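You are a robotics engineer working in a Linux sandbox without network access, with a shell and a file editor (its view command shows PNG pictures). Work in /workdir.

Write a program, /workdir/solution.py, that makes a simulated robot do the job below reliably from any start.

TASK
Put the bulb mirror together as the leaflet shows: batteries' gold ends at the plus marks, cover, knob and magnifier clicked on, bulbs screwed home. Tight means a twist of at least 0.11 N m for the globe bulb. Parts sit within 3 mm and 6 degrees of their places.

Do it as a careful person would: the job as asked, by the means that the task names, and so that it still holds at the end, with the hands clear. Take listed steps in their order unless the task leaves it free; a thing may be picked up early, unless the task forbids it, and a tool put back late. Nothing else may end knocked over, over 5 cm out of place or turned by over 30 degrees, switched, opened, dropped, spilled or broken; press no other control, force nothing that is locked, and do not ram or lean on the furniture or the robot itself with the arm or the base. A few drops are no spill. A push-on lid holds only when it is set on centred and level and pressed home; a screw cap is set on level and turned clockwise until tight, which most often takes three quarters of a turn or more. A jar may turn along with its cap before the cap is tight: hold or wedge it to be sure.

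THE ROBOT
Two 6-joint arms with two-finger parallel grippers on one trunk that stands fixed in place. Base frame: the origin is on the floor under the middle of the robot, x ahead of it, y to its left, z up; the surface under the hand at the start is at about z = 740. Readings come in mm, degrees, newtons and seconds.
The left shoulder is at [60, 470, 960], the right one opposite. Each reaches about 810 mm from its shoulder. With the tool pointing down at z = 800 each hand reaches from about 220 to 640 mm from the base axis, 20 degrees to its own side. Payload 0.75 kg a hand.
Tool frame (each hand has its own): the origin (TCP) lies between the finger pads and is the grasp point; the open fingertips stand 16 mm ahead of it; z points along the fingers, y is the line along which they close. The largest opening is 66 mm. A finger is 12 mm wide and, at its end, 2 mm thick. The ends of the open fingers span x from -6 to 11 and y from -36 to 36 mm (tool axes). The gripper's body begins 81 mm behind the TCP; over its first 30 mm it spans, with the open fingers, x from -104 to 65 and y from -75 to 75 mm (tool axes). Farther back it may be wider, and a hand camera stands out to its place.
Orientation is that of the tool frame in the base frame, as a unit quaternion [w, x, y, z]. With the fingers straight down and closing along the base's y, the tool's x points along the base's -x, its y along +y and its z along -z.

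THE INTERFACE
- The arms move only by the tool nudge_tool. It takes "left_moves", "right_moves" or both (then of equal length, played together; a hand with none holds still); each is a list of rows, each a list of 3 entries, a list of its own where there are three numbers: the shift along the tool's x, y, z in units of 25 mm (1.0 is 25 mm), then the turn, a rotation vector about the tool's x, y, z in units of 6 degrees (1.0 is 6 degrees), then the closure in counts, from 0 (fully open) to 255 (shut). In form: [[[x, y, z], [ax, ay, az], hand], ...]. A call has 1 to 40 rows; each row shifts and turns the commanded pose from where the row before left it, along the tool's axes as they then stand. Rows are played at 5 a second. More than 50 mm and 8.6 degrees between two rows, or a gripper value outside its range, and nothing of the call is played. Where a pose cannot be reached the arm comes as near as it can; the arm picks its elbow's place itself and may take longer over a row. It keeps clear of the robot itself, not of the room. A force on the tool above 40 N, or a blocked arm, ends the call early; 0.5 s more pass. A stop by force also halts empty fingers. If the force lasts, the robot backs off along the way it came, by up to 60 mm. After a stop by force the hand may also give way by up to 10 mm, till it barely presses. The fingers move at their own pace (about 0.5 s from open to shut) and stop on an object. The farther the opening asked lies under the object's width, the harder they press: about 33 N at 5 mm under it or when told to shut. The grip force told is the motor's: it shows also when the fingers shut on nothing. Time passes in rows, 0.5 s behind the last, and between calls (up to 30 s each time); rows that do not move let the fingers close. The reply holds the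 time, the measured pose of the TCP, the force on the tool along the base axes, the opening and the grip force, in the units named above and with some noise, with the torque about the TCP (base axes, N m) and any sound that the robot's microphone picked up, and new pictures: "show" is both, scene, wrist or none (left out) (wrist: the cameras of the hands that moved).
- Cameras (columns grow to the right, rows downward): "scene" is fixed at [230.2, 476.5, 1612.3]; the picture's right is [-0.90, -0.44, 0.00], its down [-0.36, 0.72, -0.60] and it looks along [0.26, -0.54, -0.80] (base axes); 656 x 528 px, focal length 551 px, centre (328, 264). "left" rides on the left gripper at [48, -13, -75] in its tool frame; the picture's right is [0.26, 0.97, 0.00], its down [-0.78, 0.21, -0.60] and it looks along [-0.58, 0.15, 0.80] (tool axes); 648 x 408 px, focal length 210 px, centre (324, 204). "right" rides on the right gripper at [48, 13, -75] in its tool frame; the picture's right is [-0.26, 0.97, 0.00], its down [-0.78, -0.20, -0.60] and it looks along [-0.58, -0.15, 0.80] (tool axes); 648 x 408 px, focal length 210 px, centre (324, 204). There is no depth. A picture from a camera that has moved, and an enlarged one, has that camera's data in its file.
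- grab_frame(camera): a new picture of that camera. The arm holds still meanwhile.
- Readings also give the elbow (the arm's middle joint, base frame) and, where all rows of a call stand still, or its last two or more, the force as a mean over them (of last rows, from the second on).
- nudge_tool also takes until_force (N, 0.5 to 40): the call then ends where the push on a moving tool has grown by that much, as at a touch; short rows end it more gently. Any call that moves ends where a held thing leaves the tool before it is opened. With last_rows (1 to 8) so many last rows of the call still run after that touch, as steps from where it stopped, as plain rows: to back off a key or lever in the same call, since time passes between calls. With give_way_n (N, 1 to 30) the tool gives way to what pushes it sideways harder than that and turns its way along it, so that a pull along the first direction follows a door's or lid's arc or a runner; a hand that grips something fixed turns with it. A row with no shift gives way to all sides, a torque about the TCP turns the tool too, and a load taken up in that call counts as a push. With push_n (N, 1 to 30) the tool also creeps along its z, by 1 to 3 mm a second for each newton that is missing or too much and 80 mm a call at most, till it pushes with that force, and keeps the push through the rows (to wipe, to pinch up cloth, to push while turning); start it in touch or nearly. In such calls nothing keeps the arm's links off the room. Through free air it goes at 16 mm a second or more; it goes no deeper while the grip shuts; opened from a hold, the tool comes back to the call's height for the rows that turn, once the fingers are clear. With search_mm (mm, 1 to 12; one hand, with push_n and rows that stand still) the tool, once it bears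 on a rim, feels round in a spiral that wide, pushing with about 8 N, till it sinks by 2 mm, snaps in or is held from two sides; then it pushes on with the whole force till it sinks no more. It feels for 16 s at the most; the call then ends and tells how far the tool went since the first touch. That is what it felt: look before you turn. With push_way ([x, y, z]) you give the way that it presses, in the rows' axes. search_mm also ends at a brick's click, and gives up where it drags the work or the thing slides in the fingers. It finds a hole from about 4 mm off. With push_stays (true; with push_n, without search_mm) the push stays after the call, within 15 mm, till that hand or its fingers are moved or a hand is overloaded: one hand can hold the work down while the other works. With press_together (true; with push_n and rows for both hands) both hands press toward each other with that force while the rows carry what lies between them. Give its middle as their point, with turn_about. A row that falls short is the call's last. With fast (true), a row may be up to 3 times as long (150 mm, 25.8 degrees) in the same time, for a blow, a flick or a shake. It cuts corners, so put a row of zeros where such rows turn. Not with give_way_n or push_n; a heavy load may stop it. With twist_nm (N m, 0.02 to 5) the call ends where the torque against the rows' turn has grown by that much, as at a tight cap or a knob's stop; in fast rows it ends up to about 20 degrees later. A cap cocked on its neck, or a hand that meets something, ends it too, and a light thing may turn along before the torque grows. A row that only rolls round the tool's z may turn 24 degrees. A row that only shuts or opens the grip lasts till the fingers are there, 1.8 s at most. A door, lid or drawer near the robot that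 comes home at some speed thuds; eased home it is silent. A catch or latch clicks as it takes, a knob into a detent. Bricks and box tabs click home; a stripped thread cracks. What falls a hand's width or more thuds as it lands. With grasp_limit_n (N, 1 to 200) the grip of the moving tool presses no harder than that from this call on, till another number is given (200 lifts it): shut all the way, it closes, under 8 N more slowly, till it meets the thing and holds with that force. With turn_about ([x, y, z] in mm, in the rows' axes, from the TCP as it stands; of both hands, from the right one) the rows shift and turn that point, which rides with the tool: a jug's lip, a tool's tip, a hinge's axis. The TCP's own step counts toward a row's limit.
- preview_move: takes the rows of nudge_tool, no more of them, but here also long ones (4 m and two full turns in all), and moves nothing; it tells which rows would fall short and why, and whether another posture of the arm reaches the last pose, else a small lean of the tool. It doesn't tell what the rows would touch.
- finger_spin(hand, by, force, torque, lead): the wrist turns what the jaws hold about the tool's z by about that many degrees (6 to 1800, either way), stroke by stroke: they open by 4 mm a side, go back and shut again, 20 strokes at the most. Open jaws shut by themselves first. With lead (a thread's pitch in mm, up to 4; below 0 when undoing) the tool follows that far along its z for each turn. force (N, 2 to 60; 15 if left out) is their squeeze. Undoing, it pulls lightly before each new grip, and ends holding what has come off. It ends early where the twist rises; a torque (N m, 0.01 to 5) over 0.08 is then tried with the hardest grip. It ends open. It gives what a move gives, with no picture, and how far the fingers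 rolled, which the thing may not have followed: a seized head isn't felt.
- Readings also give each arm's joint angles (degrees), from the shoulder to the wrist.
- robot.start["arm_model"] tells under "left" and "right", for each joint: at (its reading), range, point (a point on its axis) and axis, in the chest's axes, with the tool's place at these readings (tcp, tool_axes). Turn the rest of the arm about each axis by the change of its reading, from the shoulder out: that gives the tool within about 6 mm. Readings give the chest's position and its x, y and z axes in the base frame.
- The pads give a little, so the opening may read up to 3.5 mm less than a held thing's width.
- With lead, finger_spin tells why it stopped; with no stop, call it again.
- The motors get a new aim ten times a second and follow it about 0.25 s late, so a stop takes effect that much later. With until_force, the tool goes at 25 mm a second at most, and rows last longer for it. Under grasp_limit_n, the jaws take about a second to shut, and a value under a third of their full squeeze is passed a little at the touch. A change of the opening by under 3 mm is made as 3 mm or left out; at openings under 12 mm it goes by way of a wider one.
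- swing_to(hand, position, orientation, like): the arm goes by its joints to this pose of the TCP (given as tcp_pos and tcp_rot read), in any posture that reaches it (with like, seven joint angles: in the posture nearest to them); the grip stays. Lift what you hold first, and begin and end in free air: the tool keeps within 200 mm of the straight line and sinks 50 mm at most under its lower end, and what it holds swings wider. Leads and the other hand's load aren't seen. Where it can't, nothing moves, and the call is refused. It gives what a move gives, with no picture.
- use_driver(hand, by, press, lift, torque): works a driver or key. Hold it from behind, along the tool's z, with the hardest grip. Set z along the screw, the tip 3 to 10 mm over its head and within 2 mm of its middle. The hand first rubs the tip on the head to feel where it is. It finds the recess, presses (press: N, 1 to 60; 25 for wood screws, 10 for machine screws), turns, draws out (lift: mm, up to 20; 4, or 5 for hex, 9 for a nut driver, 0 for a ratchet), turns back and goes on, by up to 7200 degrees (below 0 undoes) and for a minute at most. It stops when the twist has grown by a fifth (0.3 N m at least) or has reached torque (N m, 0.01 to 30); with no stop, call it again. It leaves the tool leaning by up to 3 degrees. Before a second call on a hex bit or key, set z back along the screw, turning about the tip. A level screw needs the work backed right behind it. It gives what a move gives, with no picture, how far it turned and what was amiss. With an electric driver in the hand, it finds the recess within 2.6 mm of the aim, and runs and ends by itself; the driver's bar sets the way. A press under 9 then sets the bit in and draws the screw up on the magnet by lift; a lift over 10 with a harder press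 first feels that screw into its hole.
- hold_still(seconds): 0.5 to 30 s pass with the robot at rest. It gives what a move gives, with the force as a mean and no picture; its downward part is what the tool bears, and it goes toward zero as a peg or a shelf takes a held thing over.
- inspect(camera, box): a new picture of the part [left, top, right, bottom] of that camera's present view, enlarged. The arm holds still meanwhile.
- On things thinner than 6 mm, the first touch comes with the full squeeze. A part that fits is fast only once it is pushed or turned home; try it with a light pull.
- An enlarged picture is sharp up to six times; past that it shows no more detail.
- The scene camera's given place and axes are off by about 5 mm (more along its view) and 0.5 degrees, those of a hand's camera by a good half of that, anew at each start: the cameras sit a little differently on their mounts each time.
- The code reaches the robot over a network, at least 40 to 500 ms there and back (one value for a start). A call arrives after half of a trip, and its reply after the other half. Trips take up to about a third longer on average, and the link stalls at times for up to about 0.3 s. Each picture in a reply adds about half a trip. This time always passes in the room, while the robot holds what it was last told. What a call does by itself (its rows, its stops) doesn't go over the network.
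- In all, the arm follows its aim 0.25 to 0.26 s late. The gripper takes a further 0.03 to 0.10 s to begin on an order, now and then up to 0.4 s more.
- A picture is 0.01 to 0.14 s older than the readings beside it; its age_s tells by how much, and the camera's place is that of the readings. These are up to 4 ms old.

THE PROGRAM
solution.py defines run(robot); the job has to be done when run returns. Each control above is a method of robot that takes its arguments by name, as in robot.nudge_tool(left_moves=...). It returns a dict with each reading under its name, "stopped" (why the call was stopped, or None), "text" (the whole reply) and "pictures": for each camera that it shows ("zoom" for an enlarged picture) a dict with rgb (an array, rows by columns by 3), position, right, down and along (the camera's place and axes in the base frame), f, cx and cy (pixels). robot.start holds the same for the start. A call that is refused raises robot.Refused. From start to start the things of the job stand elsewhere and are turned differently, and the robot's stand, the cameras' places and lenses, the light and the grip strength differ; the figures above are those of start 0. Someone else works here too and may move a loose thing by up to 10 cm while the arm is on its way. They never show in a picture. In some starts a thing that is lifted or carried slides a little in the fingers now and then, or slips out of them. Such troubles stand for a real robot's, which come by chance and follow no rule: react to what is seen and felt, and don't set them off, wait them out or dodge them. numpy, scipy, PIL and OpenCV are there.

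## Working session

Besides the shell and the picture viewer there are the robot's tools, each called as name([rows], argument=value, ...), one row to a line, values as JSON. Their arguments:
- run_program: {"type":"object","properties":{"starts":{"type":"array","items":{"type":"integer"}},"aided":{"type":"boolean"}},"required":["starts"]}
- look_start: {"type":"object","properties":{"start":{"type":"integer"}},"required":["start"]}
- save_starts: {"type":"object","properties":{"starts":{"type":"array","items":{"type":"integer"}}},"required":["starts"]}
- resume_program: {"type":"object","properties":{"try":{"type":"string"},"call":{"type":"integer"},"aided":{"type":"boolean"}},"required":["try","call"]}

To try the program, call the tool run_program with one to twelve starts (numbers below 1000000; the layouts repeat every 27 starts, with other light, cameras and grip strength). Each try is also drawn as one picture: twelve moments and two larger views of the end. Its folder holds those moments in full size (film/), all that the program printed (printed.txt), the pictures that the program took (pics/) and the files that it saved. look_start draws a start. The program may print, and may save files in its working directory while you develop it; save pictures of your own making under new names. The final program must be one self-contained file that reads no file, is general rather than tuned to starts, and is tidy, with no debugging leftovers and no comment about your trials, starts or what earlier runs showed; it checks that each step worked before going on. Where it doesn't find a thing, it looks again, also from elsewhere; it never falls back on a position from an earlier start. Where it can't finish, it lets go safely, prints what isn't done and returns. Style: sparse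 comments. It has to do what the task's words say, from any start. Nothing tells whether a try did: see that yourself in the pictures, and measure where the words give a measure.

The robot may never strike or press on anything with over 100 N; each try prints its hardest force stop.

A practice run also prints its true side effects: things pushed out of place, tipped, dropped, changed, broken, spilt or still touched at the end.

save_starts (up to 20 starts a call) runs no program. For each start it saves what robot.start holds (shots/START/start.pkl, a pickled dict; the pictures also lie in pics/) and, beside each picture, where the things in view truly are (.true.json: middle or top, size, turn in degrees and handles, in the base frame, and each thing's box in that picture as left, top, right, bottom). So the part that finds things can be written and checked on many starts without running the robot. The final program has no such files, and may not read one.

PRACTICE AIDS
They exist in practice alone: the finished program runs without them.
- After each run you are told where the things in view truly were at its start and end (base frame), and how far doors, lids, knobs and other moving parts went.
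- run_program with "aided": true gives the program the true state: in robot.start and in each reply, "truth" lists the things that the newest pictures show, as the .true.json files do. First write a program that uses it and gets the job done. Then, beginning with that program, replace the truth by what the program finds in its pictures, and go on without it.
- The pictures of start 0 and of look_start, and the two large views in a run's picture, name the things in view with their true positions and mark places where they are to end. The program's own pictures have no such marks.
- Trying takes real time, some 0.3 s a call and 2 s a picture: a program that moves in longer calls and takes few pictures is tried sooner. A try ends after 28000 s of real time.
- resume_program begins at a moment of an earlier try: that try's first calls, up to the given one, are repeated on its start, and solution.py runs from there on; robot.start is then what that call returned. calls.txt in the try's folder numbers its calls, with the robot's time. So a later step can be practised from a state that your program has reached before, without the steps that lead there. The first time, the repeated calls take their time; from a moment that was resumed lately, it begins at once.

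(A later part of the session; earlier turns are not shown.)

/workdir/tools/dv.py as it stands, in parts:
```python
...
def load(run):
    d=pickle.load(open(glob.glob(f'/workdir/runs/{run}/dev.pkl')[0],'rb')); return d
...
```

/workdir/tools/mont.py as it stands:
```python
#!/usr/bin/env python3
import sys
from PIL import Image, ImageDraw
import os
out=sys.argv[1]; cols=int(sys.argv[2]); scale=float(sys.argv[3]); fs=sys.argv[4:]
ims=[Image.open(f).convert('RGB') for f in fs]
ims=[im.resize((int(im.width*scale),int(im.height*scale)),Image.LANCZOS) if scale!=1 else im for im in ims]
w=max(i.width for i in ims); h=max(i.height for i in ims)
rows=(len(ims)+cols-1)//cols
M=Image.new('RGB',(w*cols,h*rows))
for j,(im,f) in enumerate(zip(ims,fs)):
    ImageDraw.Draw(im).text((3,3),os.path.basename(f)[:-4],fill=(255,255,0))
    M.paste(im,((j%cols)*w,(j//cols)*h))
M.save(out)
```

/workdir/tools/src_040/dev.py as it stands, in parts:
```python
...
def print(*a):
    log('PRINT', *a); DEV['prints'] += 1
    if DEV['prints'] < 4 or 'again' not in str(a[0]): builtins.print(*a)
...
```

```bash
cd /workdir && cat src/f_bench.py; cat src/dev.py; cat build.sh
```

```text
# ---------------------------------------------------------------- what lies where

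FINE = CELL / 2


def disc(mm, cell=CELL):
    return cv2.getStructuringElement(cv2.MORPH_ELLIPSE, (2 * round(mm / cell) + 1,) * 2)


def opened(mask, mm):
    """The mask without what is thinner than a disc of this radius."""
    return cv2.morphologyEx(mask.astype("u1"), cv2.MORPH_OPEN, disc(mm))


def filled(mask, mm):
    """The mask without holes, and without gaps narrower than a disc of this radius."""
    mask = cv2.morphologyEx(mask, cv2.MORPH_CLOSE, disc(mm))
    contours = cv2.findContours(mask, cv2.RETR_EXTERNAL, cv2.CHAIN_APPROX_NONE)[0]
    return cv2.drawContours(mask, contours, -1, 1, cv2.FILLED)


def rectangle(points):
    """The corners of the smallest rectangle round all but a few stray points."""
    turns = about(EZ, np.arange(90))
    spans = np.percentile(points @ turns, [1, 99], axis=1)
    best = np.diff(spans, axis=0)[0, :, :2].prod(1).argmin()
    x, y, _ = spans[:, best].T + [-1, 1]
    return (box(x, y, (0,))[[0, 1, 3, 2]] @ turns[best].T)[:, :2].astype("f4")


def fine_cells(points):
    return (points[..., :2] - GROUND[0, 0, :2]) / FINE + 0.5


class Relief:
    """The height of everything on the table, to keep the hands and their loads clear of it."""

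    def __init__(self, solids, strange):
        slices = []
        for points in solids:
            levels = np.linspace(points[:, 2].min(), points[:, 2].max(), 7)
            slices += [(top, points[points[:, 2] >= low]) for low, top in zip(levels, levels[1:])]
        heights = np.full(2 * np.array(strange.shape), TABLE, "f4")
        for top, points in sorted(slices, key=lambda entry: entry[0]):
            cv2.fillConvexPoly(heights, cv2.convexHull((16 * fine_cells(points)[:, ::-1]).astype("i4")), top, shift=4)
        self.close = np.maximum(heights, np.kron(strange, np.ones((2, 2), "f4")))
        self.close[-1], self.close[:, [0, -1]] = 2000, 2000
        self.near, self.wide = (cv2.dilate(self.close, disc(mm, FINE)) for mm in (5, 14))

    @staticmethod
    def under(points):
        """The cells under these points."""
        cells = np.clip(fine_cells(points) + 0.5, 0, 2 * np.array(GROUND.shape[:2]) - 1).astype(int)
        return cells[..., 0], cells[..., 1]

    def depths(self, frames, points, *maps):
        """How far the lowest of these points would be under each map's surface, at each pose."""
        placed = apply(frames.astype("f4"), points)
        cells = self.under(placed)
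        return [(heights[cells] - placed[..., 2]).max(-1) for heights in maps]


class Part:
    def __init__(self, kind, frame, blur=1.0):
        self.kind, self.pose, self.blur = kind, frame, blur
        self.tried = []  # tool poses that have failed with it

    @property
    def place(self):
        return self.pose[:3, 3]

    def gap_to(self, mirrors):
        """How far the part lies from the mirror at each of these poses."""
        marks = apply(self.pose, self.kind.hull[::len(self.kind.hull) // 12])
        return (abs(apply(inv(mirrors), marks)[..., :2]) - [150, 118]).max(-1).min(-1)


class Seat:
    """Where a part belongs, in the mirror's frame."""

    def __init__(self, name, kind, place):
        self.name, self.kind, self.pose = name, kind, shift(place)
        self.filled = self.clicked = self.done = False
        self.arm, self.tool, self.presses, self.misses = None, None, 0, 0


def leaflet_steps():
    def bulbs(side, sockets):
        return [Seat(f"{side} bulb {n + 1}", BULB, socket - BULB_TIP) for n, socket in enumerate(sockets)]

    return [[Seat(f"battery {n + 1}", BATTERY, bay + 10 * EZ) for n, bay in enumerate(BAYS)],
            [Seat("cover", COVER, np.mean(BAYS, axis=0) + COVER.rest * EZ)],
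            [Seat("knob", KNOB, KNOB_PEG + (KNOB.rest + 0.5) * EZ)],
            [Seat("magnifier", MAGNIFIER, MAGNIFIER_PEG + (MAGNIFIER.rest + 1) * EZ)],
            bulbs("left", LEFT_SOCKETS), bulbs("right", RIGHT_SOCKETS)]


def tray_pieces(corners):
    """The floor and the rim of a tray with these corners and, if all of it was seen, its row of rings."""
    outer = np.column_stack([corners, np.full(4, TABLE + 12.5)])
    inner = outer + 5 * unit(outer.mean(0) - outer)
    pieces = [outer - 7.5 * EZ] + [np.vstack([outer[[k - 1, k]], inner[[k - 1, k]]]) for k in range(4)]
    short, long = sorted(np.diff(outer[:3], axis=0), key=norm)
    if abs(norm(short) - 210) < 18 and abs(norm(long) - 260) < 18:
        middle = outer.mean(0) + 45 * unit(long) * np.sign(long[0])
        pieces += [middle + mm * unit(short) + circle(13, 6.5) for mm in (-65, 0, 65)]
    return pieces


class Bench:
    """What the pictures have shown of the table and the things on it."""

    def __init__(self, rig):
        self.rig, self.steps, self.loose, self.charted = rig, leaflet_steps(), [], False
        self.seats = sum(self.steps, [])
        self.bare, self.teal, self.sharpness = np.zeros((3,) + GROUND.shape[:2], "f4")
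        self.trays, self.edge, self.strange = [], GROUND[0, 0, 0], np.full(GROUND.shape[:2], TABLE + 92, "f4")

    def wanted(self, kind):
        return sum(seat.kind is kind and not seat.filled for seat in self.seats)

    def fitted_pieces(self, but=()):
        return [apply(self.rig.mirror @ seat.pose, points) for seat in self.seats
                if seat.filled and seat not in but for points, _ in seat.kind.pieces]

    def loose_pieces(self, but=()):
        return [apply(part.pose, points) for part in self.loose if part not in but for points, _ in part.kind.pieces]

    def mirror_pieces(self, but=()):
        return [apply(self.rig.mirror, points) for points in MIRROR_PIECES] + self.fitted_pieces(but)

    def on_mirror(self, points, margin=0):
        return (abs(apply(inv(self.rig.mirror), points)[..., :2]) < np.add([150, 118], margin)).all(-1)

    def floor_under(self, place):
        if self.on_mirror(place):
            return MIRROR_TOP
        return TABLE + 5 * any(cv2.pointPolygonTest(tray, tuple(place[:2]), False) > 0 for tray in self.trays)

    def relief(self, but=(), mirror=True):
        solids = self.loose_pieces(but)
        for tray in self.trays:
            solids += tray_pieces(tray)
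        return Relief(solids + (self.mirror_pieces(but) if mirror else []), self.strange)

    @staticmethod
    def sharpness_in(view, points):
        """Pixels to the mm with which a view shows the ground at these points."""
        rays = view.eye - points
        far = norm(rays, axis=-1)
        return view.sees(points) * min(view.f, 300) / far * (rays[..., 2] / far) ** 1.5

    def map_ground(self, view):
        """Notes where the table and the trays show."""
        pixels = view.project(GROUND + 3 * EZ)
        sharpness = self.sharpness_in(view, GROUND + 3 * EZ)
        weight = sharpness ** 2 * (sharpness > 0.1)
        bare, teal = (view.read(view.layer(colour), pixels) for colour in ("ground", "tray"))
        self.bare = np.maximum(self.bare, np.maximum(bare * (weight > 0), self.on_mirror(GROUND, 10)))
        self.teal += weight * (2 * teal - bare)
        self.sharpness = np.maximum(self.sharpness, sharpness)
        count, labels = cv2.connectedComponents(filled(opened(self.teal > 0.01, 5), 10))
        patches = [GROUND[labels == n] for n in range(1, count)]
        self.trays = [rectangle(patch) for patch in patches if len(patch) * CELL ** 2 > 12000]

    def chart(self):
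        """Finds the table's edge. Whatever large thing hides the table is strange, and taken as tall."""
        for part in self.loose:
            self.bare[norm((GROUND - part.place)[..., :2], axis=-1) < part.kind.width / 2 + 4] = 1
        covered = 1 - opened(self.bare > 0.6, 5)
        large = opened(covered, 40)
        if not self.charted:
            table = opened(1 - large, 45)
            self.edge = np.percentile(GROUND[table.argmax(0), 0, 0][table.any(0) & (abs(GROUND[0, :, 1]) < 450)], 30)
        strange = cv2.dilate(large * (GROUND[..., 0] > self.edge + 25).astype("u1"), disc(25)) * covered
        strange = filled(cv2.morphologyEx(strange, cv2.MORPH_OPEN, np.ones_like(disc(15))), 35)
        inward = CELL * cv2.distanceTransform(strange, cv2.DIST_L2, 3)
        heights = strange * (TABLE + 92 + 2.6 * np.maximum(inward - 45, 0))
        self.strange = cv2.dilate(heights.astype("f4"), np.ones_like(disc(10)))
        self.charted = True

    @staticmethod
    def is_gone(part, view):
        return agreement(view, [(0.6 * part.kind.hull, view.layer("ground"), 1)], part.pose) > 0.5

    def observe(self, view, on_mirror=False, missed=None):
        """Brings the map and the list of loose parts up to date from a view."""
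        background = view.layer("ground")
        view.hide_all(self.fitted_pieces() if on_mirror else self.mirror_pieces())
        if on_mirror:
            colours = "navy", "gold", "cream", "amber", "salmon"
            background = 1 - np.maximum.reduce([view.layer(colour) for colour in colours])
        else:
            self.map_ground(view)
        self.loose = [part for part in self.loose if not self.is_gone(part, view)]
        earlier, kinds = list(self.loose), [kind for kind in KINDS if self.wanted(kind)]
        for kind, frame, score in find_parts(view, kinds, self.floor_under, background, missed):
            new = Part(kind, frame, 1 / (view.scale(frame[:3, 3]) * unit(view.eye - frame[:3, 3])[2] * score ** 2))
            old = min(earlier, key=lambda part: norm(part.place - new.place), default=None)
            apart = norm((old.place - new.place)[:2]) if old else np.inf
            if apart > 16 + 3 * max(new.blur, old.blur if old else 0):
                self.loose.append(new)
                continue
            earlier.remove(old)
            if new.blur < 1.3 * old.blur or (apart > 6 * new.blur and old.kind is kind):
                old.kind, old.pose, old.blur = kind, frame, new.blur
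        self.loose.sort(key=lambda part: part.blur)
        self.loose = [part for n, part in enumerate(self.loose)
                      if sum(other.kind is part.kind for other in self.loose[:n]) <= self.wanted(part.kind)]
        if self.charted:
            self.chart()


# ---- development harness (not part of the final program)
import pickle, time, traceback, sys, builtins
np.set_printoptions(precision=1, suppress=True, linewidth=220)
_LOG = open('log.txt', 'w')
def log(*a):
    _LOG.write(re.sub(r' +', ' ', f'[{DEV["n"]} {DEV["t"]:.0f}] ' + ' '.join(map(str, a))).replace('[ ', '[') + '\n'); _LOG.flush()
def print(*a):
    log('PRINT', *a); DEV['prints'] += 1
    if DEV['prints'] < 4 or 'again' not in str(a[0]): builtins.print(*a)
DEV = dict(n=0, t=0, rec=[], truth=[], views=[], prints=0, job=None, act='')
class Spy:
    def __init__(s, robot): s.start = robot.start; DEV['truth'] = robot.start.get('truth', [])
    @property
    def Refused(s): return _ROBOT.Refused
    def __getattr__(s, name):
        if name.startswith('__'): raise AttributeError(name)
        def f(**k):
            try: r = getattr(_ROBOT, name)(**k)
            finally: DEV['n'] += 1
            DEV['t'] = r.get('time_s', DEV['t'])
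            if r.get('truth') and r.get('pictures'): DEV['truth'] = r['truth']
            DEV['rec'].append((DEV['n'], name, k, {a: b for a, b in r.items() if a not in ('pictures', 'truth')}))
            extra = [l for l in r.get('text', '').split('\n') if not l.startswith(('left_', 'right_', 'time_s', 'chest', 'left joints', 'right joints', 'stops so far', 'head pan')) and name not in ('inspect', 'grab_frame')]
            if extra and any(extra): log(' text:', name, ' | '.join(extra).replace('; the commanded pose is now the measured one', '')[:260])
            return r
        return f
def keep(tag, view, **more):
    DEV['views'].append(dict(tag=tag, act=DEV['act'], n=DEV['n'], rgb=cv2.imencode('.png', view.raw)[1], frame=view.frame.copy(), f=view.f, centre=view.centre, balance=view.balance,
        free=cv2.imencode('.png', (view.free * 255).astype('u1'))[1], tool=getattr(view, 'tool', None), side=view.arm.side if getattr(view, 'arm', None) else 'scene',
        width=view.arm.width if getattr(view, 'arm', None) else None, truth=DEV['truth'], **more))
def dump():
    pickle.dump({k: v for k, v in DEV.items() if k not in ('job', 'zoom', 'stop')}, open('dev.pkl', 'wb'))
def truth(name): return [t for t in DEV['truth'] if name == t['name']]
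TRUE_NAME = dict(battery='battery', cover='battery cover', knob='dimmer knob', magnifier='round magnifier', bulb='globe bulb')
def true_miss(kind, T):
    c = apply(T, {BULB: (0, 0, -11.5), COVER: (0, 0, -3), KNOB: (0, 0, -2), MAGNIFIER: (0, 0, -4)}.get(kind, (0, 0, 0)))
    t = min(truth(TRUE_NAME[kind.name]), key=lambda t: norm(t['centre'] - c), default=None)
    return 'no truth' if t is None else f"true-est {t['centre'] - c} tilt {t['tilt']}/{angle(T[:3, 2], EZ):.0f}"
def wrap_method(cls, name):
    def deco(f):
        orig = getattr(cls, name); setattr(cls, name, lambda self, *a, **k: f(orig, self, *a, **k))
    return deco
FITS = []
@wrap_method(Fit, '__init__')
def _(orig, self, *a, **k):
    orig(self, *a, **k); FITS.append(self)
@wrap_method(Rig, 'fit_mirror')
def _(orig, self, view, *a, **k):
    before = self.mirror.copy(); frame0 = view.frame.copy(); FITS.clear()
    out = orig(self, view, *a, **k); t = truth('bulb mirror'); view.fit = max(FITS, key=lambda f: f.share)
    log(' mirror', view.arm.side[0] if view.arm else 'scene', 'share %.2f hits %d' % (view.fit.share, view.fit.hits), 'innov', step_of(inv(before) @ view.fit.pose),
        'M', self.state[42:], 'true', [*t[0]['centre'][:2], t[0]['yaw']] if t else '')
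    keep('mirror', view, mirror=self.mirror if out is None else out, fit=view.fit.pose, share=view.fit.share, frame0=frame0)
    return out
@wrap_method(Rig, 'zoom')
def _(orig, self, *a, **k):
    DEV['zoom'] = v = orig(self, *a, **k); return v
@wrap_method(Job, 'close_fit')
def _(orig, self, arm, kind, guess, slack, *a, **k):
    fit, tool = orig(self, arm, kind, guess, slack, *a, **k); v = DEV.pop('zoom')
    keep('part', v, kind=kind.name, guess=guess, slack=slack, fit=fit.pose, share=fit.share, held=bool(arm.load))
    log(' fit', kind.name, 'held' if arm.load else '', 'share %.2f hits %d' % (fit.share, fit.hits), 'change', step_of(inv(guess) @ fit.pose), true_miss(kind, fit.pose))
    return fit, tool
@wrap_method(Bench, 'observe')
def _(orig, self, view, *a, **k):
    keep('observe', view, mirror=self.rig.mirror); orig(self, view, *a, **k)
    log(' loose', ' '.join(f'{p.kind.name[:2]}({p.place[0]:.0f},{p.place[1]:.0f})' for p in self.loose))
@wrap_method(Planner, 'pickup')
def _(orig, self, seat, parts, arms, *a):
    r = orig(self, seat, parts, arms, *a)
    if not a: log(' pickup', seat.name, 'cost %.1f' % r[0], r[1].side, r[2].place, 'tilt %.0f' % angle(r[3][:3, 2], -EZ), 'q', r[1].joints_for(r[3]).round())
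    return r
def status(arm, ref, tag='', point=(0, 0, 0)):
    log(' ' + tag, 'off', apply(arm.frame, point) - apply(ref, point), 'F', arm.read('wrist_force'), 'w', arm.width)
@wrap_method(Arm, 'bear')
def _(orig, self, frame, point, force, *a, **k):
    z = self.miss(frame, point)[2]; r = orig(self, frame, point, force, *a, **k); status(self, frame, f'bear{force}{"s" if a and norm(a[0]) else ""} from {z:.1f}', point); return r
@wrap_method(Arm, 'descend')
def _(orig, self, goal, point=(0, 0, 0), *a, **k):
    n = DEV['n']; r = orig(self, goal, point, *a, **k)
    if DEV['act'] != 'screw_home': status(self, goal, f'{"settle" if k.get("aiming", True) else "lower"} x{DEV["n"] - n} z {apply(goal, point)[2]:.1f} elbow {self.q[2]:.0f} tilt {angle(goal[:3, 2], -EZ):.0f}', point)
    return r
@wrap_method(Arm, 'roll')
def _(orig, self, degrees, *a, **k):
    q = self.q[5]; r = orig(self, degrees, *a, **k)
    if 'twist_nm' in k: log(' rolled %.0f of %.0f' % (self.q[5] - q, degrees), 'twist %.2f' % (-self.read('wrist_torque') @ self.frame[:3, 2]), 'g', self.read('finger_force'), 'tilt %.0f' % angle(self.frame[:3, 2], -EZ))
    return r
@wrap_method(Job, 'view_load')
def _(orig, self, arm, *a):
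    before = arm.load.pose.copy(); orig(self, arm, *a)
    if arm.load.kind is BULB: log(' cap', 'score %.2f' % DEV['cap'], 'change', step_of(before @ inv(arm.load.pose))[:3], true_miss(BULB, arm.frame @ arm.load.pose))
_aim_cap = aim_cap
def aim_cap(*a):
    r = _aim_cap(*a); DEV['cap'] = r[1]; return r
for _name in ('find_mirror', 'calibrate', 'survey', 'search_round', 'stroke_out', 'pull_mirror', 'fetch', 'lay_down', 'insert', 'press_home', 'screw_home'):
    @wrap_method(Job, _name)
    def _(orig, self, *a, _name=_name, **k):
        DEV['act'] = _name
        log(_name.upper(), *[getattr(x, 'name', None) or getattr(x, 'side', None) or (x.end if isinstance(x, Pull) else '') for x in a if not isinstance(x, list)])
        return orig(self, *a, **k)
class _P(pickle.Pickler):
    def persistent_id(self, o):
        if isinstance(o, Kind): return ('kind', o.name)
        if isinstance(o, type) and o.__name__ in ('Job', 'Rig', 'Arm', 'Bench', 'Planner', 'Part', 'Seat', 'Spy'): return ('class', o.__name__)
        if isinstance(o, Spy): return ('spy', '')
class _U(pickle.Unpickler):
    def persistent_load(self, p):
        return {k.name: k for k in KINDS}[p[1]] if p[0] == 'kind' else _SPY if p[0] == 'spy' else globals()[p[1]]
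def _shallow(o): return dict(cls=type(o).__name__, d=o.__dict__)
_P.reducer_override = lambda self, o: (object.__new__, (type(o),), o.__dict__) if type(o).__name__ in ('Job', 'Rig', 'Arm', 'Bench', 'Planner', 'Part', 'Seat') else NotImplemented
@wrap_method(Job, 'advance')
def _(orig, self, step):
    for arm in self.arms: arm.reading = {k: v for k, v in arm.reading.items() if k not in ('pictures', 'truth')}
    with open(f'ck_{DEV["n"]}.pkl', 'wb') as f: _P(f).dump(self)
    if DEV.get('stop') and DEV['stop'](self): raise KeyboardInterrupt
    try: return orig(self, step)
    except (ValueError, cv2.error): log(traceback.format_exc()); builtins.print('EXCEPTION'); raise
def dev_run(robot, resume=None, stop=None, patch=None):
    global _ROBOT, _SPY
    _ROBOT, _SPY = robot, Spy(robot); DEV['stop'] = stop
    try:
        if resume:
            _SPY.start = pickle.load(open(f'/workdir/runs/{resume[0]}/start.pkl', 'rb'))
            job = _U(open(f'/workdir/runs/{resume[0]}/ck_{resume[1]}.pkl', 'rb')).load(); DEV['n'] = resume[1]
            job.rig.left.errors, job.rig.right.errors = job.rig.state[Rig.LEFT], job.rig.state[Rig.RIGHT]
        else: job = Job(_SPY)
        for arm in job.arms: arm.__dict__.setdefault('lost_at', None)
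        for part in job.bench.loose + [arm.load for arm in job.arms if arm.load]: part.__dict__.setdefault('tried', [])
        pickle.dump(_SPY.start, open('start.pkl', 'wb'))
        if patch: patch(job)
        job.work()
    except KeyboardInterrupt: log('STOPPED')
    except Exception: log(traceback.format_exc()); builtins.print(traceback.format_exc())
    DEV['stop'] = None; log('END'); dump()
#!/bin/bash
# usage: build.sh dev ['resume=("018_start0",98), stop=lambda job: ...'] | exp [name] | final
cd /workdir
case $1 in
 exp) cat src/[a-w]_*.py src/dev.py src/${2:-exp}.py > solution.py;;
 dev) (cat src/[a-w]_*.py src/dev.py; printf 'def run(robot):\n    dev_run(robot, %s)\n' "$2") > solution.py;;
 final) cat src/[a-w]_*.py > solution.py;;
esac
python -c "import ast;ast.parse(open('solution.py').read())"
```

```bash
cd /workdir && python3 - <<'EOF'
import glob,json
out=[]
for f in sorted(glob.glob('runs/042_start1027/pics/*.json'),key=lambda f:int(f.split('/')[-1].split('_')[0])):
    c=json.load(open(f)); n=f.split('/')[-1][:-5]
    if c['position'][0]>560 and c['position'][1]>200 or int(n.split('_')[0])>760: out.append(f"{n}:{[round(x) for x in c['position']]}")
print(' '.join(out).replace(', ',','))
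EOF
awk '{t=$2; if (t-p>12) print $1, p, t, $4; p=t}' runs/042_start1027/calls.txt | tr '\n' ';'; echo; for r in 026_start1 031_start28 037_start55; do echo == $r; grep -n "pickup.*\[7[3-9][0-9]\|STROKE" runs/$r/log.txt | head; done
```

```text
441_left:[605,225,940] 442_zoom:[605,225,940] 737_left:[619,288,852] 738_zoom:[619,288,852] 751_left:[640,228,921] 761_right:[454,-106,1085] 762_right:[437,-226,1102] 763_right:[321,-143,1017] 765_scene:[215,-752,1687] 767_left:[346,-75,974] 770_right:[305,-144,964] 772_right:[389,-145,1091] 773_right:[398,-321,1111] 774_right:[365,-21,1084] 775_right:[476,-167,1076] 778_left:[462,350,1067] 781_left:[661,359,871] 782_zoom:[661,359,871] 784_left:[681,349,872] 785_zoom:[681,349,872] 789_left:[684,354,869] 790_zoom:[684,354,869] 795_left:[679,341,867] 796_zoom:[678,341,867] 800_left:[370,175,1074] 801_left:[362,78,1045] 802_left:[321,46,1046] 803_left:[321,-46,1077] 806_right:[381,-460,1102] 807_right:[465,-203,1081] 808_right:[370,-214,1109] 809_right:[325,-70,1117] 812_scene:[215,-752,1687] 814_left:[389,-64,974] 817_right:[341,-90,975] 819_right:[453,-516,1118] 820_right:[448,-247,1111] 821_right:[352,3,1090] 822_right:[366,-120,1068] 825_left:[450,259,1078] 827_left:[679,346,864] 829_zoom:[679,346,863] 833_left:[678,344,864] 834_zoom:[678,344,863] 838_left:[677,334,854] 839_zoom:[677,334,854] 844_left:[680,348,864] 845_zoom:[680,348,864] 849_left:[442,206,1099] 850_left:[274,14,1076] 851_left:[336,444,1118] 852_left:[331,54,1103] 855_right:[482,-458,1057] 856_right:[486,-164,1082] 857_right:[489,-321,1067] 858_right:[389,-184,1095] 861_scene:[215,-752,1687] 863_left:[309,-115,967] 866_right:[324,-145,971] 868_right:[410,-239,1121] 869_right:[336,-88,1100] 870_right:[506,-102,1032] 871_right:[336,-351,1084] 874_left:[479,262,1046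] 875_left:[397,99,1092] 876_left:[334,95,1101] 877_left:[330,39,1061] 879_scene:[215,-752,1687] 881_left:[325,-89,967] 884_right:[387,-85,979] 886_right:[302,-82,1119] 887_right:[470,-180,1099] 888_right:[333,-101,1070] 889_right:[379,-315,1091] 892_left:[489,351,1074] 894_left:[679,318,862] 895_zoom:[679,318,861] 900_left:[683,310,875] 901_zoom:[683,310,875] 905_left:[677,329,865] 906_zoom:[677,329,865] 910_left:[678,345,863] 911_zoom:[678,345,863] 915_left:[469,309,1114] 916_left:[367,113,1111] 917_left:[362,20,1061] 919_left:[342,170,1086] 922_left:[266,321,933] 923_zoom:[266,321,933] 925_left:[474,296,1102] 928_left:[673,337,837] 929_zoom:[673,337,837] 933_left:[676,340,858] 934_zoom:[676,340,858] 938_left:[678,322,868] 940_zoom:[678,322,867] 944_left:[661,361,868] 945_zoom:[661,361,868] 947_left:[318,208,1086] 948_left:[376,134,1077] 949_left:[330,21,1083] 950_left:[413,21,1068] 953_right:[434,-390,1084] 954_right:[433,-41,1083] 955_right:[458,-236,1099] 956_right:[462,-458,1061] 958_scene:[215,-752,1687] 960_left:[387,-67,974] 963_right:[391,-120,985] 965_right:[396,-418,1101] 966_right:[398,-108,1102] 967_right:[484,-154,1112] 968_right:[275,17,1077] 971_left:[346,196,1054] 972_left:[330,-45,1022] 973_left:[382,83,1055] 974_left:[374,90,1072] 976_scene:[215,-752,1687] 978_left:[394,-100,983] 981_right:[346,-154,975] 983_right:[460,-240,1118] 984_right:[343,-110,1095] 985_right:[379,-1,1109] 986_right:[400,-339,1076] 989_left:[431,204,1106] 990_left:[400,81,1081] 991_left:[308,41,1065] 992_left:[293,-27,1039] 994_scene:[215,-752,1687] 996_left:[366,-77,974] 999_right:[408,-126,986] 1001_right:[432,-181,1092] 1002_right:[316,-193,1061] 1003_right:[284,-53,1087] 1004_right:[393,-448,1119] 1007_left:[393,208,1095] 1008_left:[396,11,1026] 1009_left:[291,16,1079] 1010_left:[446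,246,1080] 1012_scene:[215,-752,1687] 1015_left:[408,-43,972] 1019_right:[367,-109,979] 1021_right:[450,-321,1105] 1022_right:[303,4,1050] 1023_right:[287,-162,1081] 1024_right:[403,-184,1116] 1027_left:[422,251,1073] 1028_left:[414,176,1113] 1029_left:[476,101,1032] 1032_right:[206,-115,926] 1033_zoom:[206,-115,926] 1035_right:[318,-152,1109] 1036_right:[473,-285,1082] 1037_right:[446,-198,1099] 1038_right:[348,-25,1036] 1041_left:[426,273,1063] 1042_left:[372,68,1099] 1043_left:[342,7,1053] 1044_left:[427,40,1012] 1046_scene:[215,-752,1687] 1048_left:[330,-131,975] 1051_right:[388,-120,982] 1053_right:[445,-462,1114] 1054_right:[467,-125,1084] 1055_right:[362,-245,1057] 1056_right:[261,-6,1102] 1059_left:[419,319,1084] 1061_left:[674,333,843] 1062_zoom:[674,333,843] 1066_left:[680,315,864] 1067_zoom:[680,314,862] 1072_left:[680,353,858] 1073_zoom:[680,353,858]
722 1210.7 1235.4 nudge_tool;725 1239.6 1267.4 nudge_tool;728 1270.8 1295.7 nudge_tool;733 1299.9 1323.8 nudge_tool;738 1329.0 1356.9 nudge_tool;766 1439.0 1466.5 nudge_tool;769 1470.3 1496.2 nudge_tool;774 1501.3 1527.0 nudge_tool;779 1532.8 1558.5 nudge_tool;784 1564.3 1590.2 nudge_tool;830 1756.4 1779.1 nudge_tool;833 1783.7 1808.8 nudge_tool;838 1814.0 1835.3 nudge_tool;843 1840.7 1865.0 nudge_tool;848 1870.3 1895.0 nudge_tool;862 1923.5 1948.1 nudge_tool;865 1952.1 1976.2 nudge_tool;870 1981.6 2003.0 nudge_tool;875 2008.1 2029.9 nudge_tool;994 2435.9 2461.7 nudge_tool;997 2468.7 2496.5 nudge_tool;1002 2502.2 2531.9 nudge_tool;
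== 026_start1
319:[650 1449] pickup right bulb 3 cost 99.5 right [764.4 311.7 759. ] tilt 53 q [40. 93. 178. 51. 87. 30.]
== 031_start28
351:[728 1218] pickup right bulb 3 cost 99.5 right [764.4 309.5 758.9] tilt 54 q [40. 93. 178. 52. 88. 30.]
== 037_start55
380:[764 1303] pickup right bulb 3 cost 99.5 right [763.6 310.9 759. ] tilt 53 q [40. 93. 178. 51. 88. 30.]
381:[764 1303] STROKE_OUT left 
391:[791 1351] pickup right bulb 3 cost 11.6 left [745.2 281. 758.5] tilt 52 q [-23. 79. 144. 59. 32. -50.]
394:[794 1382] pickup right bulb 3 cost 15.0 left [744.6 281.3 759.1] tilt 53 q [-21. 76. 137. 64. 22. -39.]
```

```bash
cd /workdir && P=runs/042_start1027/pics; python3 tools/mont.py m.png 3 0.62 $P/737_left.png $P/738_zoom.png $P/751_left.png $P/778_left.png $P/781_left.png $P/782_zoom.png $P/785_zoom.png $P/825_left.png $P/829_zoom.png; sed -n 690,730p runs/042_start1027/calls.txt | tr '\n' ';'; echo; sed -n 376,425p runs/037_start55/log.txt | cut -c1-190
```

```text
690 1108.3 s nudge_tool;691 1109.0 s nudge_tool;692 1111.8 s nudge_tool;693 1113.2 s nudge_tool;694 1114.4 s nudge_tool;695 1119.4 s nudge_tool;696 1120.4 s nudge_tool;697 1125.8 s nudge_tool;698 1128.9 s nudge_tool;699 1133.7 s nudge_tool;700 1136.0 s nudge_tool;701 1136.8 s nudge_tool;702 1141.9 s nudge_tool;703 1146.9 s nudge_tool;704 1154.4 s nudge_tool;705 1160.3 s nudge_tool;706 1163.8 s nudge_tool;707 1167.1 s nudge_tool;708 1167.1 s grab_frame;709 1168.0 s nudge_tool;710 1173.7 s nudge_tool;711 1175.1 s nudge_tool;712 1180.3 s nudge_tool;713 1183.9 s nudge_tool;714 1185.3 s nudge_tool;715 1188.5 s nudge_tool;716 1191.4 s nudge_tool;717 1194.7 s nudge_tool;718 1199.4 s nudge_tool;719 1200.3 s nudge_tool;720 1204.9 s nudge_tool;721 1210.7 s nudge_tool;722 1235.4 s nudge_tool;723 1239.4 s nudge_tool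;724 1239.6 s inspect;725 1267.4 s nudge_tool;726 1270.6 s nudge_tool;727 1270.8 s inspect;728 1295.7 s nudge_tool;729 1297.1 s nudge_tool;730 1297.9 s swing_to;
[758 1296] rolled 29 of 36 twist -0.19 g 18.5 tilt 4
[763 1303] mirror r share 0.75 hits 121 innov [-0. -0. -0.1 -0. -0.5 0.3] M [422.3 -109. -116.9] true [428.0, -105.0, -116.0]
[764 1303] fit bulb share 1.00 hits 114 change [0. -0.1 0. -0. 0.5 -4.4] true-est [6.4 3.7 0.4] tilt 0/0
[764 1303] FETCH right bulb 3
[764 1303] pickup right bulb 3 cost 99.5 right [763.6 310.9 759. ] tilt 53 q [40. 93. 178. 51. 88. 30.]
[764 1303] STROKE_OUT left 
[767 1316] loose bu(764,311)
[768 1316] fit bulb share 0.59 hits 110 change [-6.6 0.7 -0. -0. 0. 1.3] true-est [-0.1 5.6 -1. ] tilt 72/73
[774 1325] settle x4 z 785.4 elbow 150 tilt 52 off [-1.3 0. -1.9] F [-7.8 3. 3.2] w 0.0
[779 1331] settle x4 z 785.4 elbow 150 tilt 52 off [-0.9 0.8 -2.1] F [-6.5 2.3 2.6] w 0.0
[784 1338] settle x4 z 785.4 elbow 150 tilt 52 off [-1.1 0.6 -1.4] F [-7.7 2.6 2.6] w 0.0
[787 1340] lower x3 z 775.4 elbow 152 tilt 52 off [1.2 1.6 0.4] F [-8.6 3.1 1.8] w 0.0
[789 1345] SEARCH_ROUND left 
[791 1351] loose bu(745,281)
[791 1351] FETCH right bulb 3
[791 1351] pickup right bulb 3 cost 11.6 left [745.2 281. 758.5] tilt 52 q [-23. 79. 144. 59. 32. -50.]
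[793 1382] loose bu(745,281)
[794 1382] fit bulb share 0.63 hits 111 change [2.1 -4.2 0. -0.8 -0.3 -0.4] true-est [-0.7 4.7 0. ] tilt 73/69
[794 1382] pickup right bulb 3 cost 15.0 left [744.6 281.3 759.1] tilt 53 q [-21. 76. 137. 64. 22. -39.]
[801 1394] settle x4 z 770.3 elbow 137 tilt 53 off [-0.4 0.1 -0.1] F [-6.1 1.8 2.8] w 51.8
[804 1397] fit bulb held share 0.52 hits 80 change [-1.4 0.1 2.8 1.2 1.3 1.2] true-est [-1.5 5.8 -0.4] tilt 72/69
[804 1397] cap score 1.63 change [2.3 -5.5 2.8] true-est [-0.7 6.3 -1.1] tilt 72/72
[804 1397] INSERT left right bulb 3
[804 1397] LAY_DOWN left 
[808 1407] lower x3 z 772.8 elbow 81 tilt 30 off [0.1 -3.5 -0.7] F [0.2 1.1 2.9] w 35.4
[810 1410] FETCH right bulb 3
[810 1410] pickup right bulb 3 cost 2.4 right [349.8 114.8 758.2] tilt 32 q [61. 67. 129. 18. 30. 143.]
[813 1422] loose bu(341,119)
[814 1422] fit bulb share 0.80 hits 134 change [1.2 0.3 -0. -0.5 0.1 0.6] true-est [3.5 2.5 0.1] tilt 72/70
[814 1422] pickup right bulb 3 cost 1.8 right [340.8 119.1 758.9] tilt 30 q [64. 67. 130. 8. 30. 159.]
[821 1432] settle x4 z 766.3 elbow 130 tilt 30 off [0.2 -0.6 -0.9] F [-3.7 -7.7 2.4] w 51.0
[824 1435] fit bulb held share 0.71 hits 104 change [-0.3 -0.3 -0.5 -1.6 -0. -0.5] true-est [3.7 3.1 -0.4] tilt 71/68
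[824 1435] cap score 1.96 change [0.4 -1.8 -0.2] true-est [3.6 3.2 -0.2] tilt 71/71
[824 1435] INSERT right right bulb 3
[826 1447] mirror r share 0.95 hits 121 innov [-0.1 0.1 0.2 -0.9 1.1 0.5] M [423.1 -109.1 -116.7] true [428.0, -105.0, -116.0]
[827 1447] fit bulb held share 0.69 hits 102 change [-0.2 -2.4 0.2 -0.1 0.1 0. ] true-est [6.6 2.1 0.5] tilt 1/2
[827 1447] cap score 1.87 change [0.3 0.2 -0.2] true-est [6.4 2.4 0.5] tilt 1/1
[832 1454] settle x4 z 787.0 elbow 78 tilt 42 off [-0.7 -0.4 -0.6] F [1.5 0.3 2.2] w 36.2
[835 1456] lower x3 z 775.0 elbow 78 tilt 42 off [-0.7 0.9 0.2] F [0.4 0. 1.6] w 36.2
[836 1457] bear2 from 0.2 off [-0.6 0.6 -1.2] F [0.9 0.9 3.6] w 36.2
[839 1461] SCREW_HOME right bulb 3 right 
[841 1466] mirror r share 0.95 hits 167 innov [0.1 0. -0. 0.3 -0.3 0.4] M [422.5 -109.4 -116.7] true [428.0, -105.0, -116.0]
[842 1466] fit bulb share 0.99 hits 105 change [-0.1 0.4 0.2 -0.5 0.1 3.9] true-est [6. 3.3 0.1] tilt 0/0
[846 1472] fit bulb share 0.90 hits 86 change [-0. -0. -0.1 -0.1 0.8 -0.5] true-est [6.5 3. 0.6] tilt 0/0
[850 1480] rolled 294 of 295 twist 0.03 g 7.1 tilt 4
[853 1485] fit bulb share 0.85 hits 77 change [-0. 0. 0. -0.1 -0. 0.2] true-est [6.5 2. 0.7] tilt 0/0
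[856 1492] rolled 294 of 295 twist 0.01 g 7.2 tilt 4
[859 1496] fit bulb share 0.77 hits 71 change [-0. 0. -0.1 0. -0.2 -0.2] true-est [6.5 2.2 1.2] tilt 0/0
[863 1506] rolled 294 of 295 twist 0.06 g 6.9 tilt 4
[866 1510] fit bulb share 0.88 hits 87 change [-0.1 0. -0. 0.2 0.1 0.2] true-est [6.4 2.1 0.3] tilt 0/0
```

View /workdir/m.png

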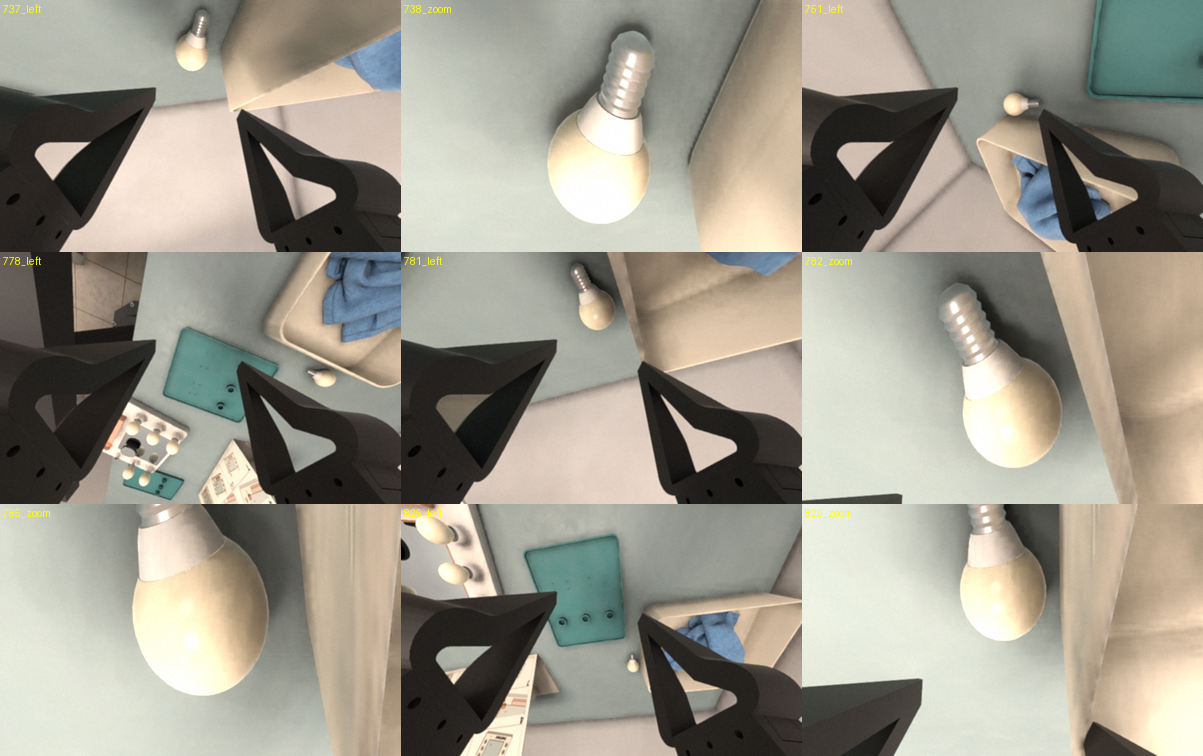

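```bash
cd /workdir && cp solution.py tools/final_040.py && ./build.sh dev ''
```

```text
(no output)
```

run_program(starts=[1027,82,109,136], aided=true)

```text
start 1027: the program ran to its end; ended at 1336 s after 822 calls; force stops 0; side effects: none; picture: runs/043_start1027/film.png
truly, at the start (base frame, mm): bulb mirror middle [523.0, -117.0, 762.0], turned -88.0 degrees; battery middle [341.0, 103.0, 747.0], turned 105.0 degrees; battery middle [488.0, 329.0, 747.0], turned -24.0 degrees; battery cover middle [441.0, 201.0, 756.0], turned -88.0 degrees; dimmer knob middle [463.0, -359.0, 753.0], turned -36.0 degrees; round magnifier middle [436.0, -557.0, 750.0], turned -30.0 degrees; globe bulb middle [754.0, 319.0, 755.0], turned -142.0 degrees; globe bulb middle [608.0, 217.0, 765.0], turned 13.0 degrees; globe bulb middle [577.0, 60.0, 755.0], turned -92.0 degrees; globe bulb middle [508.0, -345.0, 760.0], turned -154.0 degrees; globe bulb middle [477.0, -421.0, 760.0], turned -144.0 degrees; globe bulb middle [647.0, -609.0, 755.0], turned 68.0 degrees; battery tray middle [536.0, 204.0, 749.0], turned -88.0 degrees; bulb tray middle [501.0, -413.0, 749.0], turned -90.0 degrees
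truly, at the end (base frame, mm): bulb mirror middle [419.0, -108.0, 762.0], turned -121.0 degrees; battery cover middle [356.0, -35.0, 777.0], turned 59.0 degrees; dimmer knob middle [297.0, -134.0, 774.0], turned 13.0 degrees; round magnifier middle [383.0, -138.0, 777.0], turned 89.0 degrees; globe bulb middle [324.0, -189.0, 797.0], turned -85.0 degrees; globe bulb middle [380.0, -222.0, 797.0], turned 167.0 degrees; globe bulb middle [501.0, -20.0, 797.0], turned -15.0 degrees; globe bulb middle [557.0, -53.0, 797.0], turned 164.0 degrees; globe bulb middle [446.0, 14.0, 797.0], turned -136.0 degrees; globe bulb middle [436.0, -255.0, 797.0], turned 103.0 degrees; bulb tray middle [501.0, -413.0, 749.0], turned -90.0 degrees; blue pyjama top middle [693.0, 529.0, 776.0], its own corners (two of the hem, then the upper outer ends) [[614.0, 525.0, 745.0], [686.0, 533.0, 745.0], [742.0, 431.0, 745.0], [638.0, 606.0, 745.0]], the middle of its top edge [777.0, 506.0, 749.0], 20% lying open; wash tub middle [690.0, 520.0, 785.0], turned -90.0 degrees; battery tray middle [536.0, 204.0, 749.0], turned -88.0 degrees
the right hand missed its grip; trying again
the bulb has been moved; trying again
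The bulb mirror is put together.

start 82: the program ran to its end; ended at 1670 s after 935 calls; force stops 0; side effects: none; picture: runs/043_start82/film.png
truly, at the start (base frame, mm): bulb mirror middle [523.0, -117.0, 762.0], turned -88.0 degrees; battery middle [341.0, 103.0, 747.0], turned 105.0 degrees; battery middle [488.0, 329.0, 747.0], turned -24.0 degrees; battery cover middle [441.0, 201.0, 756.0], turned -88.0 degrees; dimmer knob middle [463.0, -359.0, 753.0], turned -36.0 degrees; round magnifier middle [436.0, -557.0, 750.0], turned -30.0 degrees; globe bulb middle [754.0, 319.0, 755.0], turned -142.0 degrees; globe bulb middle [608.0, 217.0, 765.0], turned 13.0 degrees; globe bulb middle [577.0, 60.0, 755.0], turned -92.0 degrees; globe bulb middle [508.0, -345.0, 760.0], turned -154.0 degrees; globe bulb middle [477.0, -421.0, 760.0], turned -144.0 degrees; globe bulb middle [647.0, -609.0, 755.0], turned 68.0 degrees; bulb tray middle [501.0, -413.0, 749.0], turned -90.0 degrees; battery tray middle [536.0, 204.0, 749.0], turned -88.0 degrees
truly, at the end (base frame, mm): bulb mirror middle [392.0, -74.0, 762.0], turned -86.0 degrees; battery cover middle [298.0, -50.0, 777.0], turned -86.0 degrees; dimmer knob middle [306.0, -164.0, 774.0], turned -14.0 degrees; round magnifier middle [379.0, -119.0, 777.0], turned 93.0 degrees; globe bulb middle [360.0, -194.0, 797.0], turned 167.0 degrees; globe bulb middle [424.0, -190.0, 797.0], turned 118.0 degrees; globe bulb middle [474.0, 50.0, 797.0], turned -42.0 degrees; globe bulb middle [409.0, 46.0, 797.0], turned -162.0 degrees; globe bulb middle [345.0, 41.0, 797.0], turned -71.0 degrees; globe bulb middle [489.0, -186.0, 797.0], turned -157.0 degrees; bulb tray middle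 [501.0, -413.0, 749.0], turned -90.0 degrees; blue pyjama top middle [693.0, 529.0, 776.0], its own corners (two of the hem, then the upper outer ends) [[614.0, 525.0, 745.0], [686.0, 533.0, 745.0], [742.0, 431.0, 745.0], [638.0, 606.0, 745.0]], the middle of its top edge [777.0, 506.0, 749.0], 20% lying open; wash tub middle [690.0, 520.0, 785.0], turned -90.0 degrees; battery tray middle [536.0, 204.0, 749.0], turned -88.0 degrees
left bulb 1 did not enter; trying again
right bulb 1 did not enter; trying again
the bulb has been moved; trying again
The bulb mirror is put together.

start 109: the program ran to its end; ended at 1876 s after 1029 calls; force stops 0; side effects: none; picture: runs/043_start109/film.png
truly, at the start (base frame, mm): bulb mirror middle [523.0, -117.0, 762.0], turned -88.0 degrees; battery middle [341.0, 103.0, 747.0], turned 105.0 degrees; battery middle [488.0, 329.0, 747.0], turned -24.0 degrees; battery cover middle [441.0, 201.0, 756.0], turned -88.0 degrees; dimmer knob middle [463.0, -359.0, 753.0], turned -36.0 degrees; round magnifier middle [436.0, -557.0, 750.0], turned -30.0 degrees; globe bulb middle [754.0, 319.0, 755.0], turned -142.0 degrees; globe bulb middle [608.0, 217.0, 765.0], turned 13.0 degrees; globe bulb middle [577.0, 60.0, 755.0], turned -92.0 degrees; globe bulb middle [508.0, -345.0, 760.0], turned -154.0 degrees; globe bulb middle [477.0, -421.0, 760.0], turned -144.0 degrees; globe bulb middle [647.0, -609.0, 755.0], turned 68.0 degrees; bulb tray middle [501.0, -413.0, 749.0], turned -90.0 degrees; battery tray middle [536.0, 204.0, 749.0], turned -88.0 degrees
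truly, at the end (base frame, mm): bulb mirror middle [393.0, -76.0, 762.0], turned -90.0 degrees; battery cover middle [301.0, -45.0, 777.0], turned -90.0 degrees; dimmer knob middle [300.0, -160.0, 774.0], turned -22.0 degrees; round magnifier middle [377.0, -120.0, 777.0], turned 90.0 degrees; globe bulb middle [352.0, -194.0, 797.0], turned -41.0 degrees; globe bulb middle [353.0, 42.0, 797.0], turned 135.0 degrees; globe bulb middle [417.0, -194.0, 797.0], turned -171.0 degrees; globe bulb middle [483.0, 42.0, 797.0], turned 134.0 degrees; globe bulb middle [418.0, 42.0, 797.0], turned -135.0 degrees; globe bulb middle [482.0, -194.0, 797.0], turned -98.0 degrees; bulb tray middle [501.0, -413.0, 749.0], turned -90.0 degrees; blue pyjama top middle [693.0, 529.0, 776.0], its own corners (two of the hem, then the upper outer ends) [[614.0, 525.0, 745.0], [686.0, 533.0, 745.0], [742.0, 431.0, 745.0], [638.0, 606.0, 745.0]], the middle of its top edge [777.0, 506.0, 749.0], 20% lying open; wash tub middle [690.0, 520.0, 785.0], turned -90.0 degrees; battery tray middle [536.0, 204.0, 749.0], turned -88.0 degrees
battery 1 does not sit right; trying again
battery 1 does not sit right; trying again
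battery 1 does not sit right; trying again
The bulb mirror is put together.

start 136: the program ran to its end; ended at 1832 s after 911 calls; force stops 0; side effects: none; picture: runs/043_start136/film.png
truly, at the start (base frame, mm): bulb mirror middle [523.0, -117.0, 762.0], turned -88.0 degrees; battery middle [341.0, 103.0, 747.0], turned 105.0 degrees; battery middle [488.0, 329.0, 747.0], turned -24.0 degrees; battery cover middle [441.0, 201.0, 756.0], turned -88.0 degrees; dimmer knob middle [463.0, -359.0, 753.0], turned -36.0 degrees; round magnifier middle [436.0, -557.0, 750.0], turned -30.0 degrees; globe bulb middle [754.0, 319.0, 755.0], turned -142.0 degrees; globe bulb middle [608.0, 217.0, 765.0], turned 13.0 degrees; globe bulb middle [577.0, 60.0, 755.0], turned -92.0 degrees; globe bulb middle [508.0, -345.0, 760.0], turned -154.0 degrees; globe bulb middle [477.0, -421.0, 760.0], turned -144.0 degrees; globe bulb middle [647.0, -609.0, 755.0], turned 68.0 degrees; battery tray middle [536.0, 204.0, 749.0], turned -88.0 degrees; bulb tray middle [501.0, -413.0, 749.0], turned -90.0 degrees
truly, at the end (base frame, mm): bulb mirror middle [417.0, -115.0, 762.0], turned -125.0 degrees; battery cover middle [359.0, -38.0, 777.0], turned -125.0 degrees; dimmer knob middle [293.0, -133.0, 774.0], turned -2.0 degrees; round magnifier middle [379.0, -143.0, 777.0], turned 72.0 degrees; globe bulb middle [317.0, -190.0, 797.0], turned 92.0 degrees; globe bulb middle [371.0, -227.0, 797.0], turned 148.0 degrees; globe bulb middle [505.0, -32.0, 797.0], turned -9.0 degrees; globe bulb middle [558.0, -69.0, 797.0], turned 140.0 degrees; globe bulb middle [451.0, 4.0, 797.0], turned -150.0 degrees; globe bulb middle [424.0, -264.0, 797.0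], turned -98.0 degrees; bulb tray middle [501.0, -413.0, 749.0], turned -90.0 degrees; blue pyjama top middle [693.0, 530.0, 776.0], its own corners (two of the hem, then the upper outer ends) [[614.0, 525.0, 745.0], [686.0, 533.0, 745.0], [743.0, 431.0, 745.0], [638.0, 606.0, 745.0]], the middle of its top edge [777.0, 507.0, 749.0], 20% lying open; wash tub middle [690.0, 520.0, 785.0], turned -90.0 degrees; battery tray middle [536.0, 204.0, 749.0], turned -88.0 degrees
the bulb cannot be gripped as it seemed to lie; trying again
The bulb mirror is put together.
```

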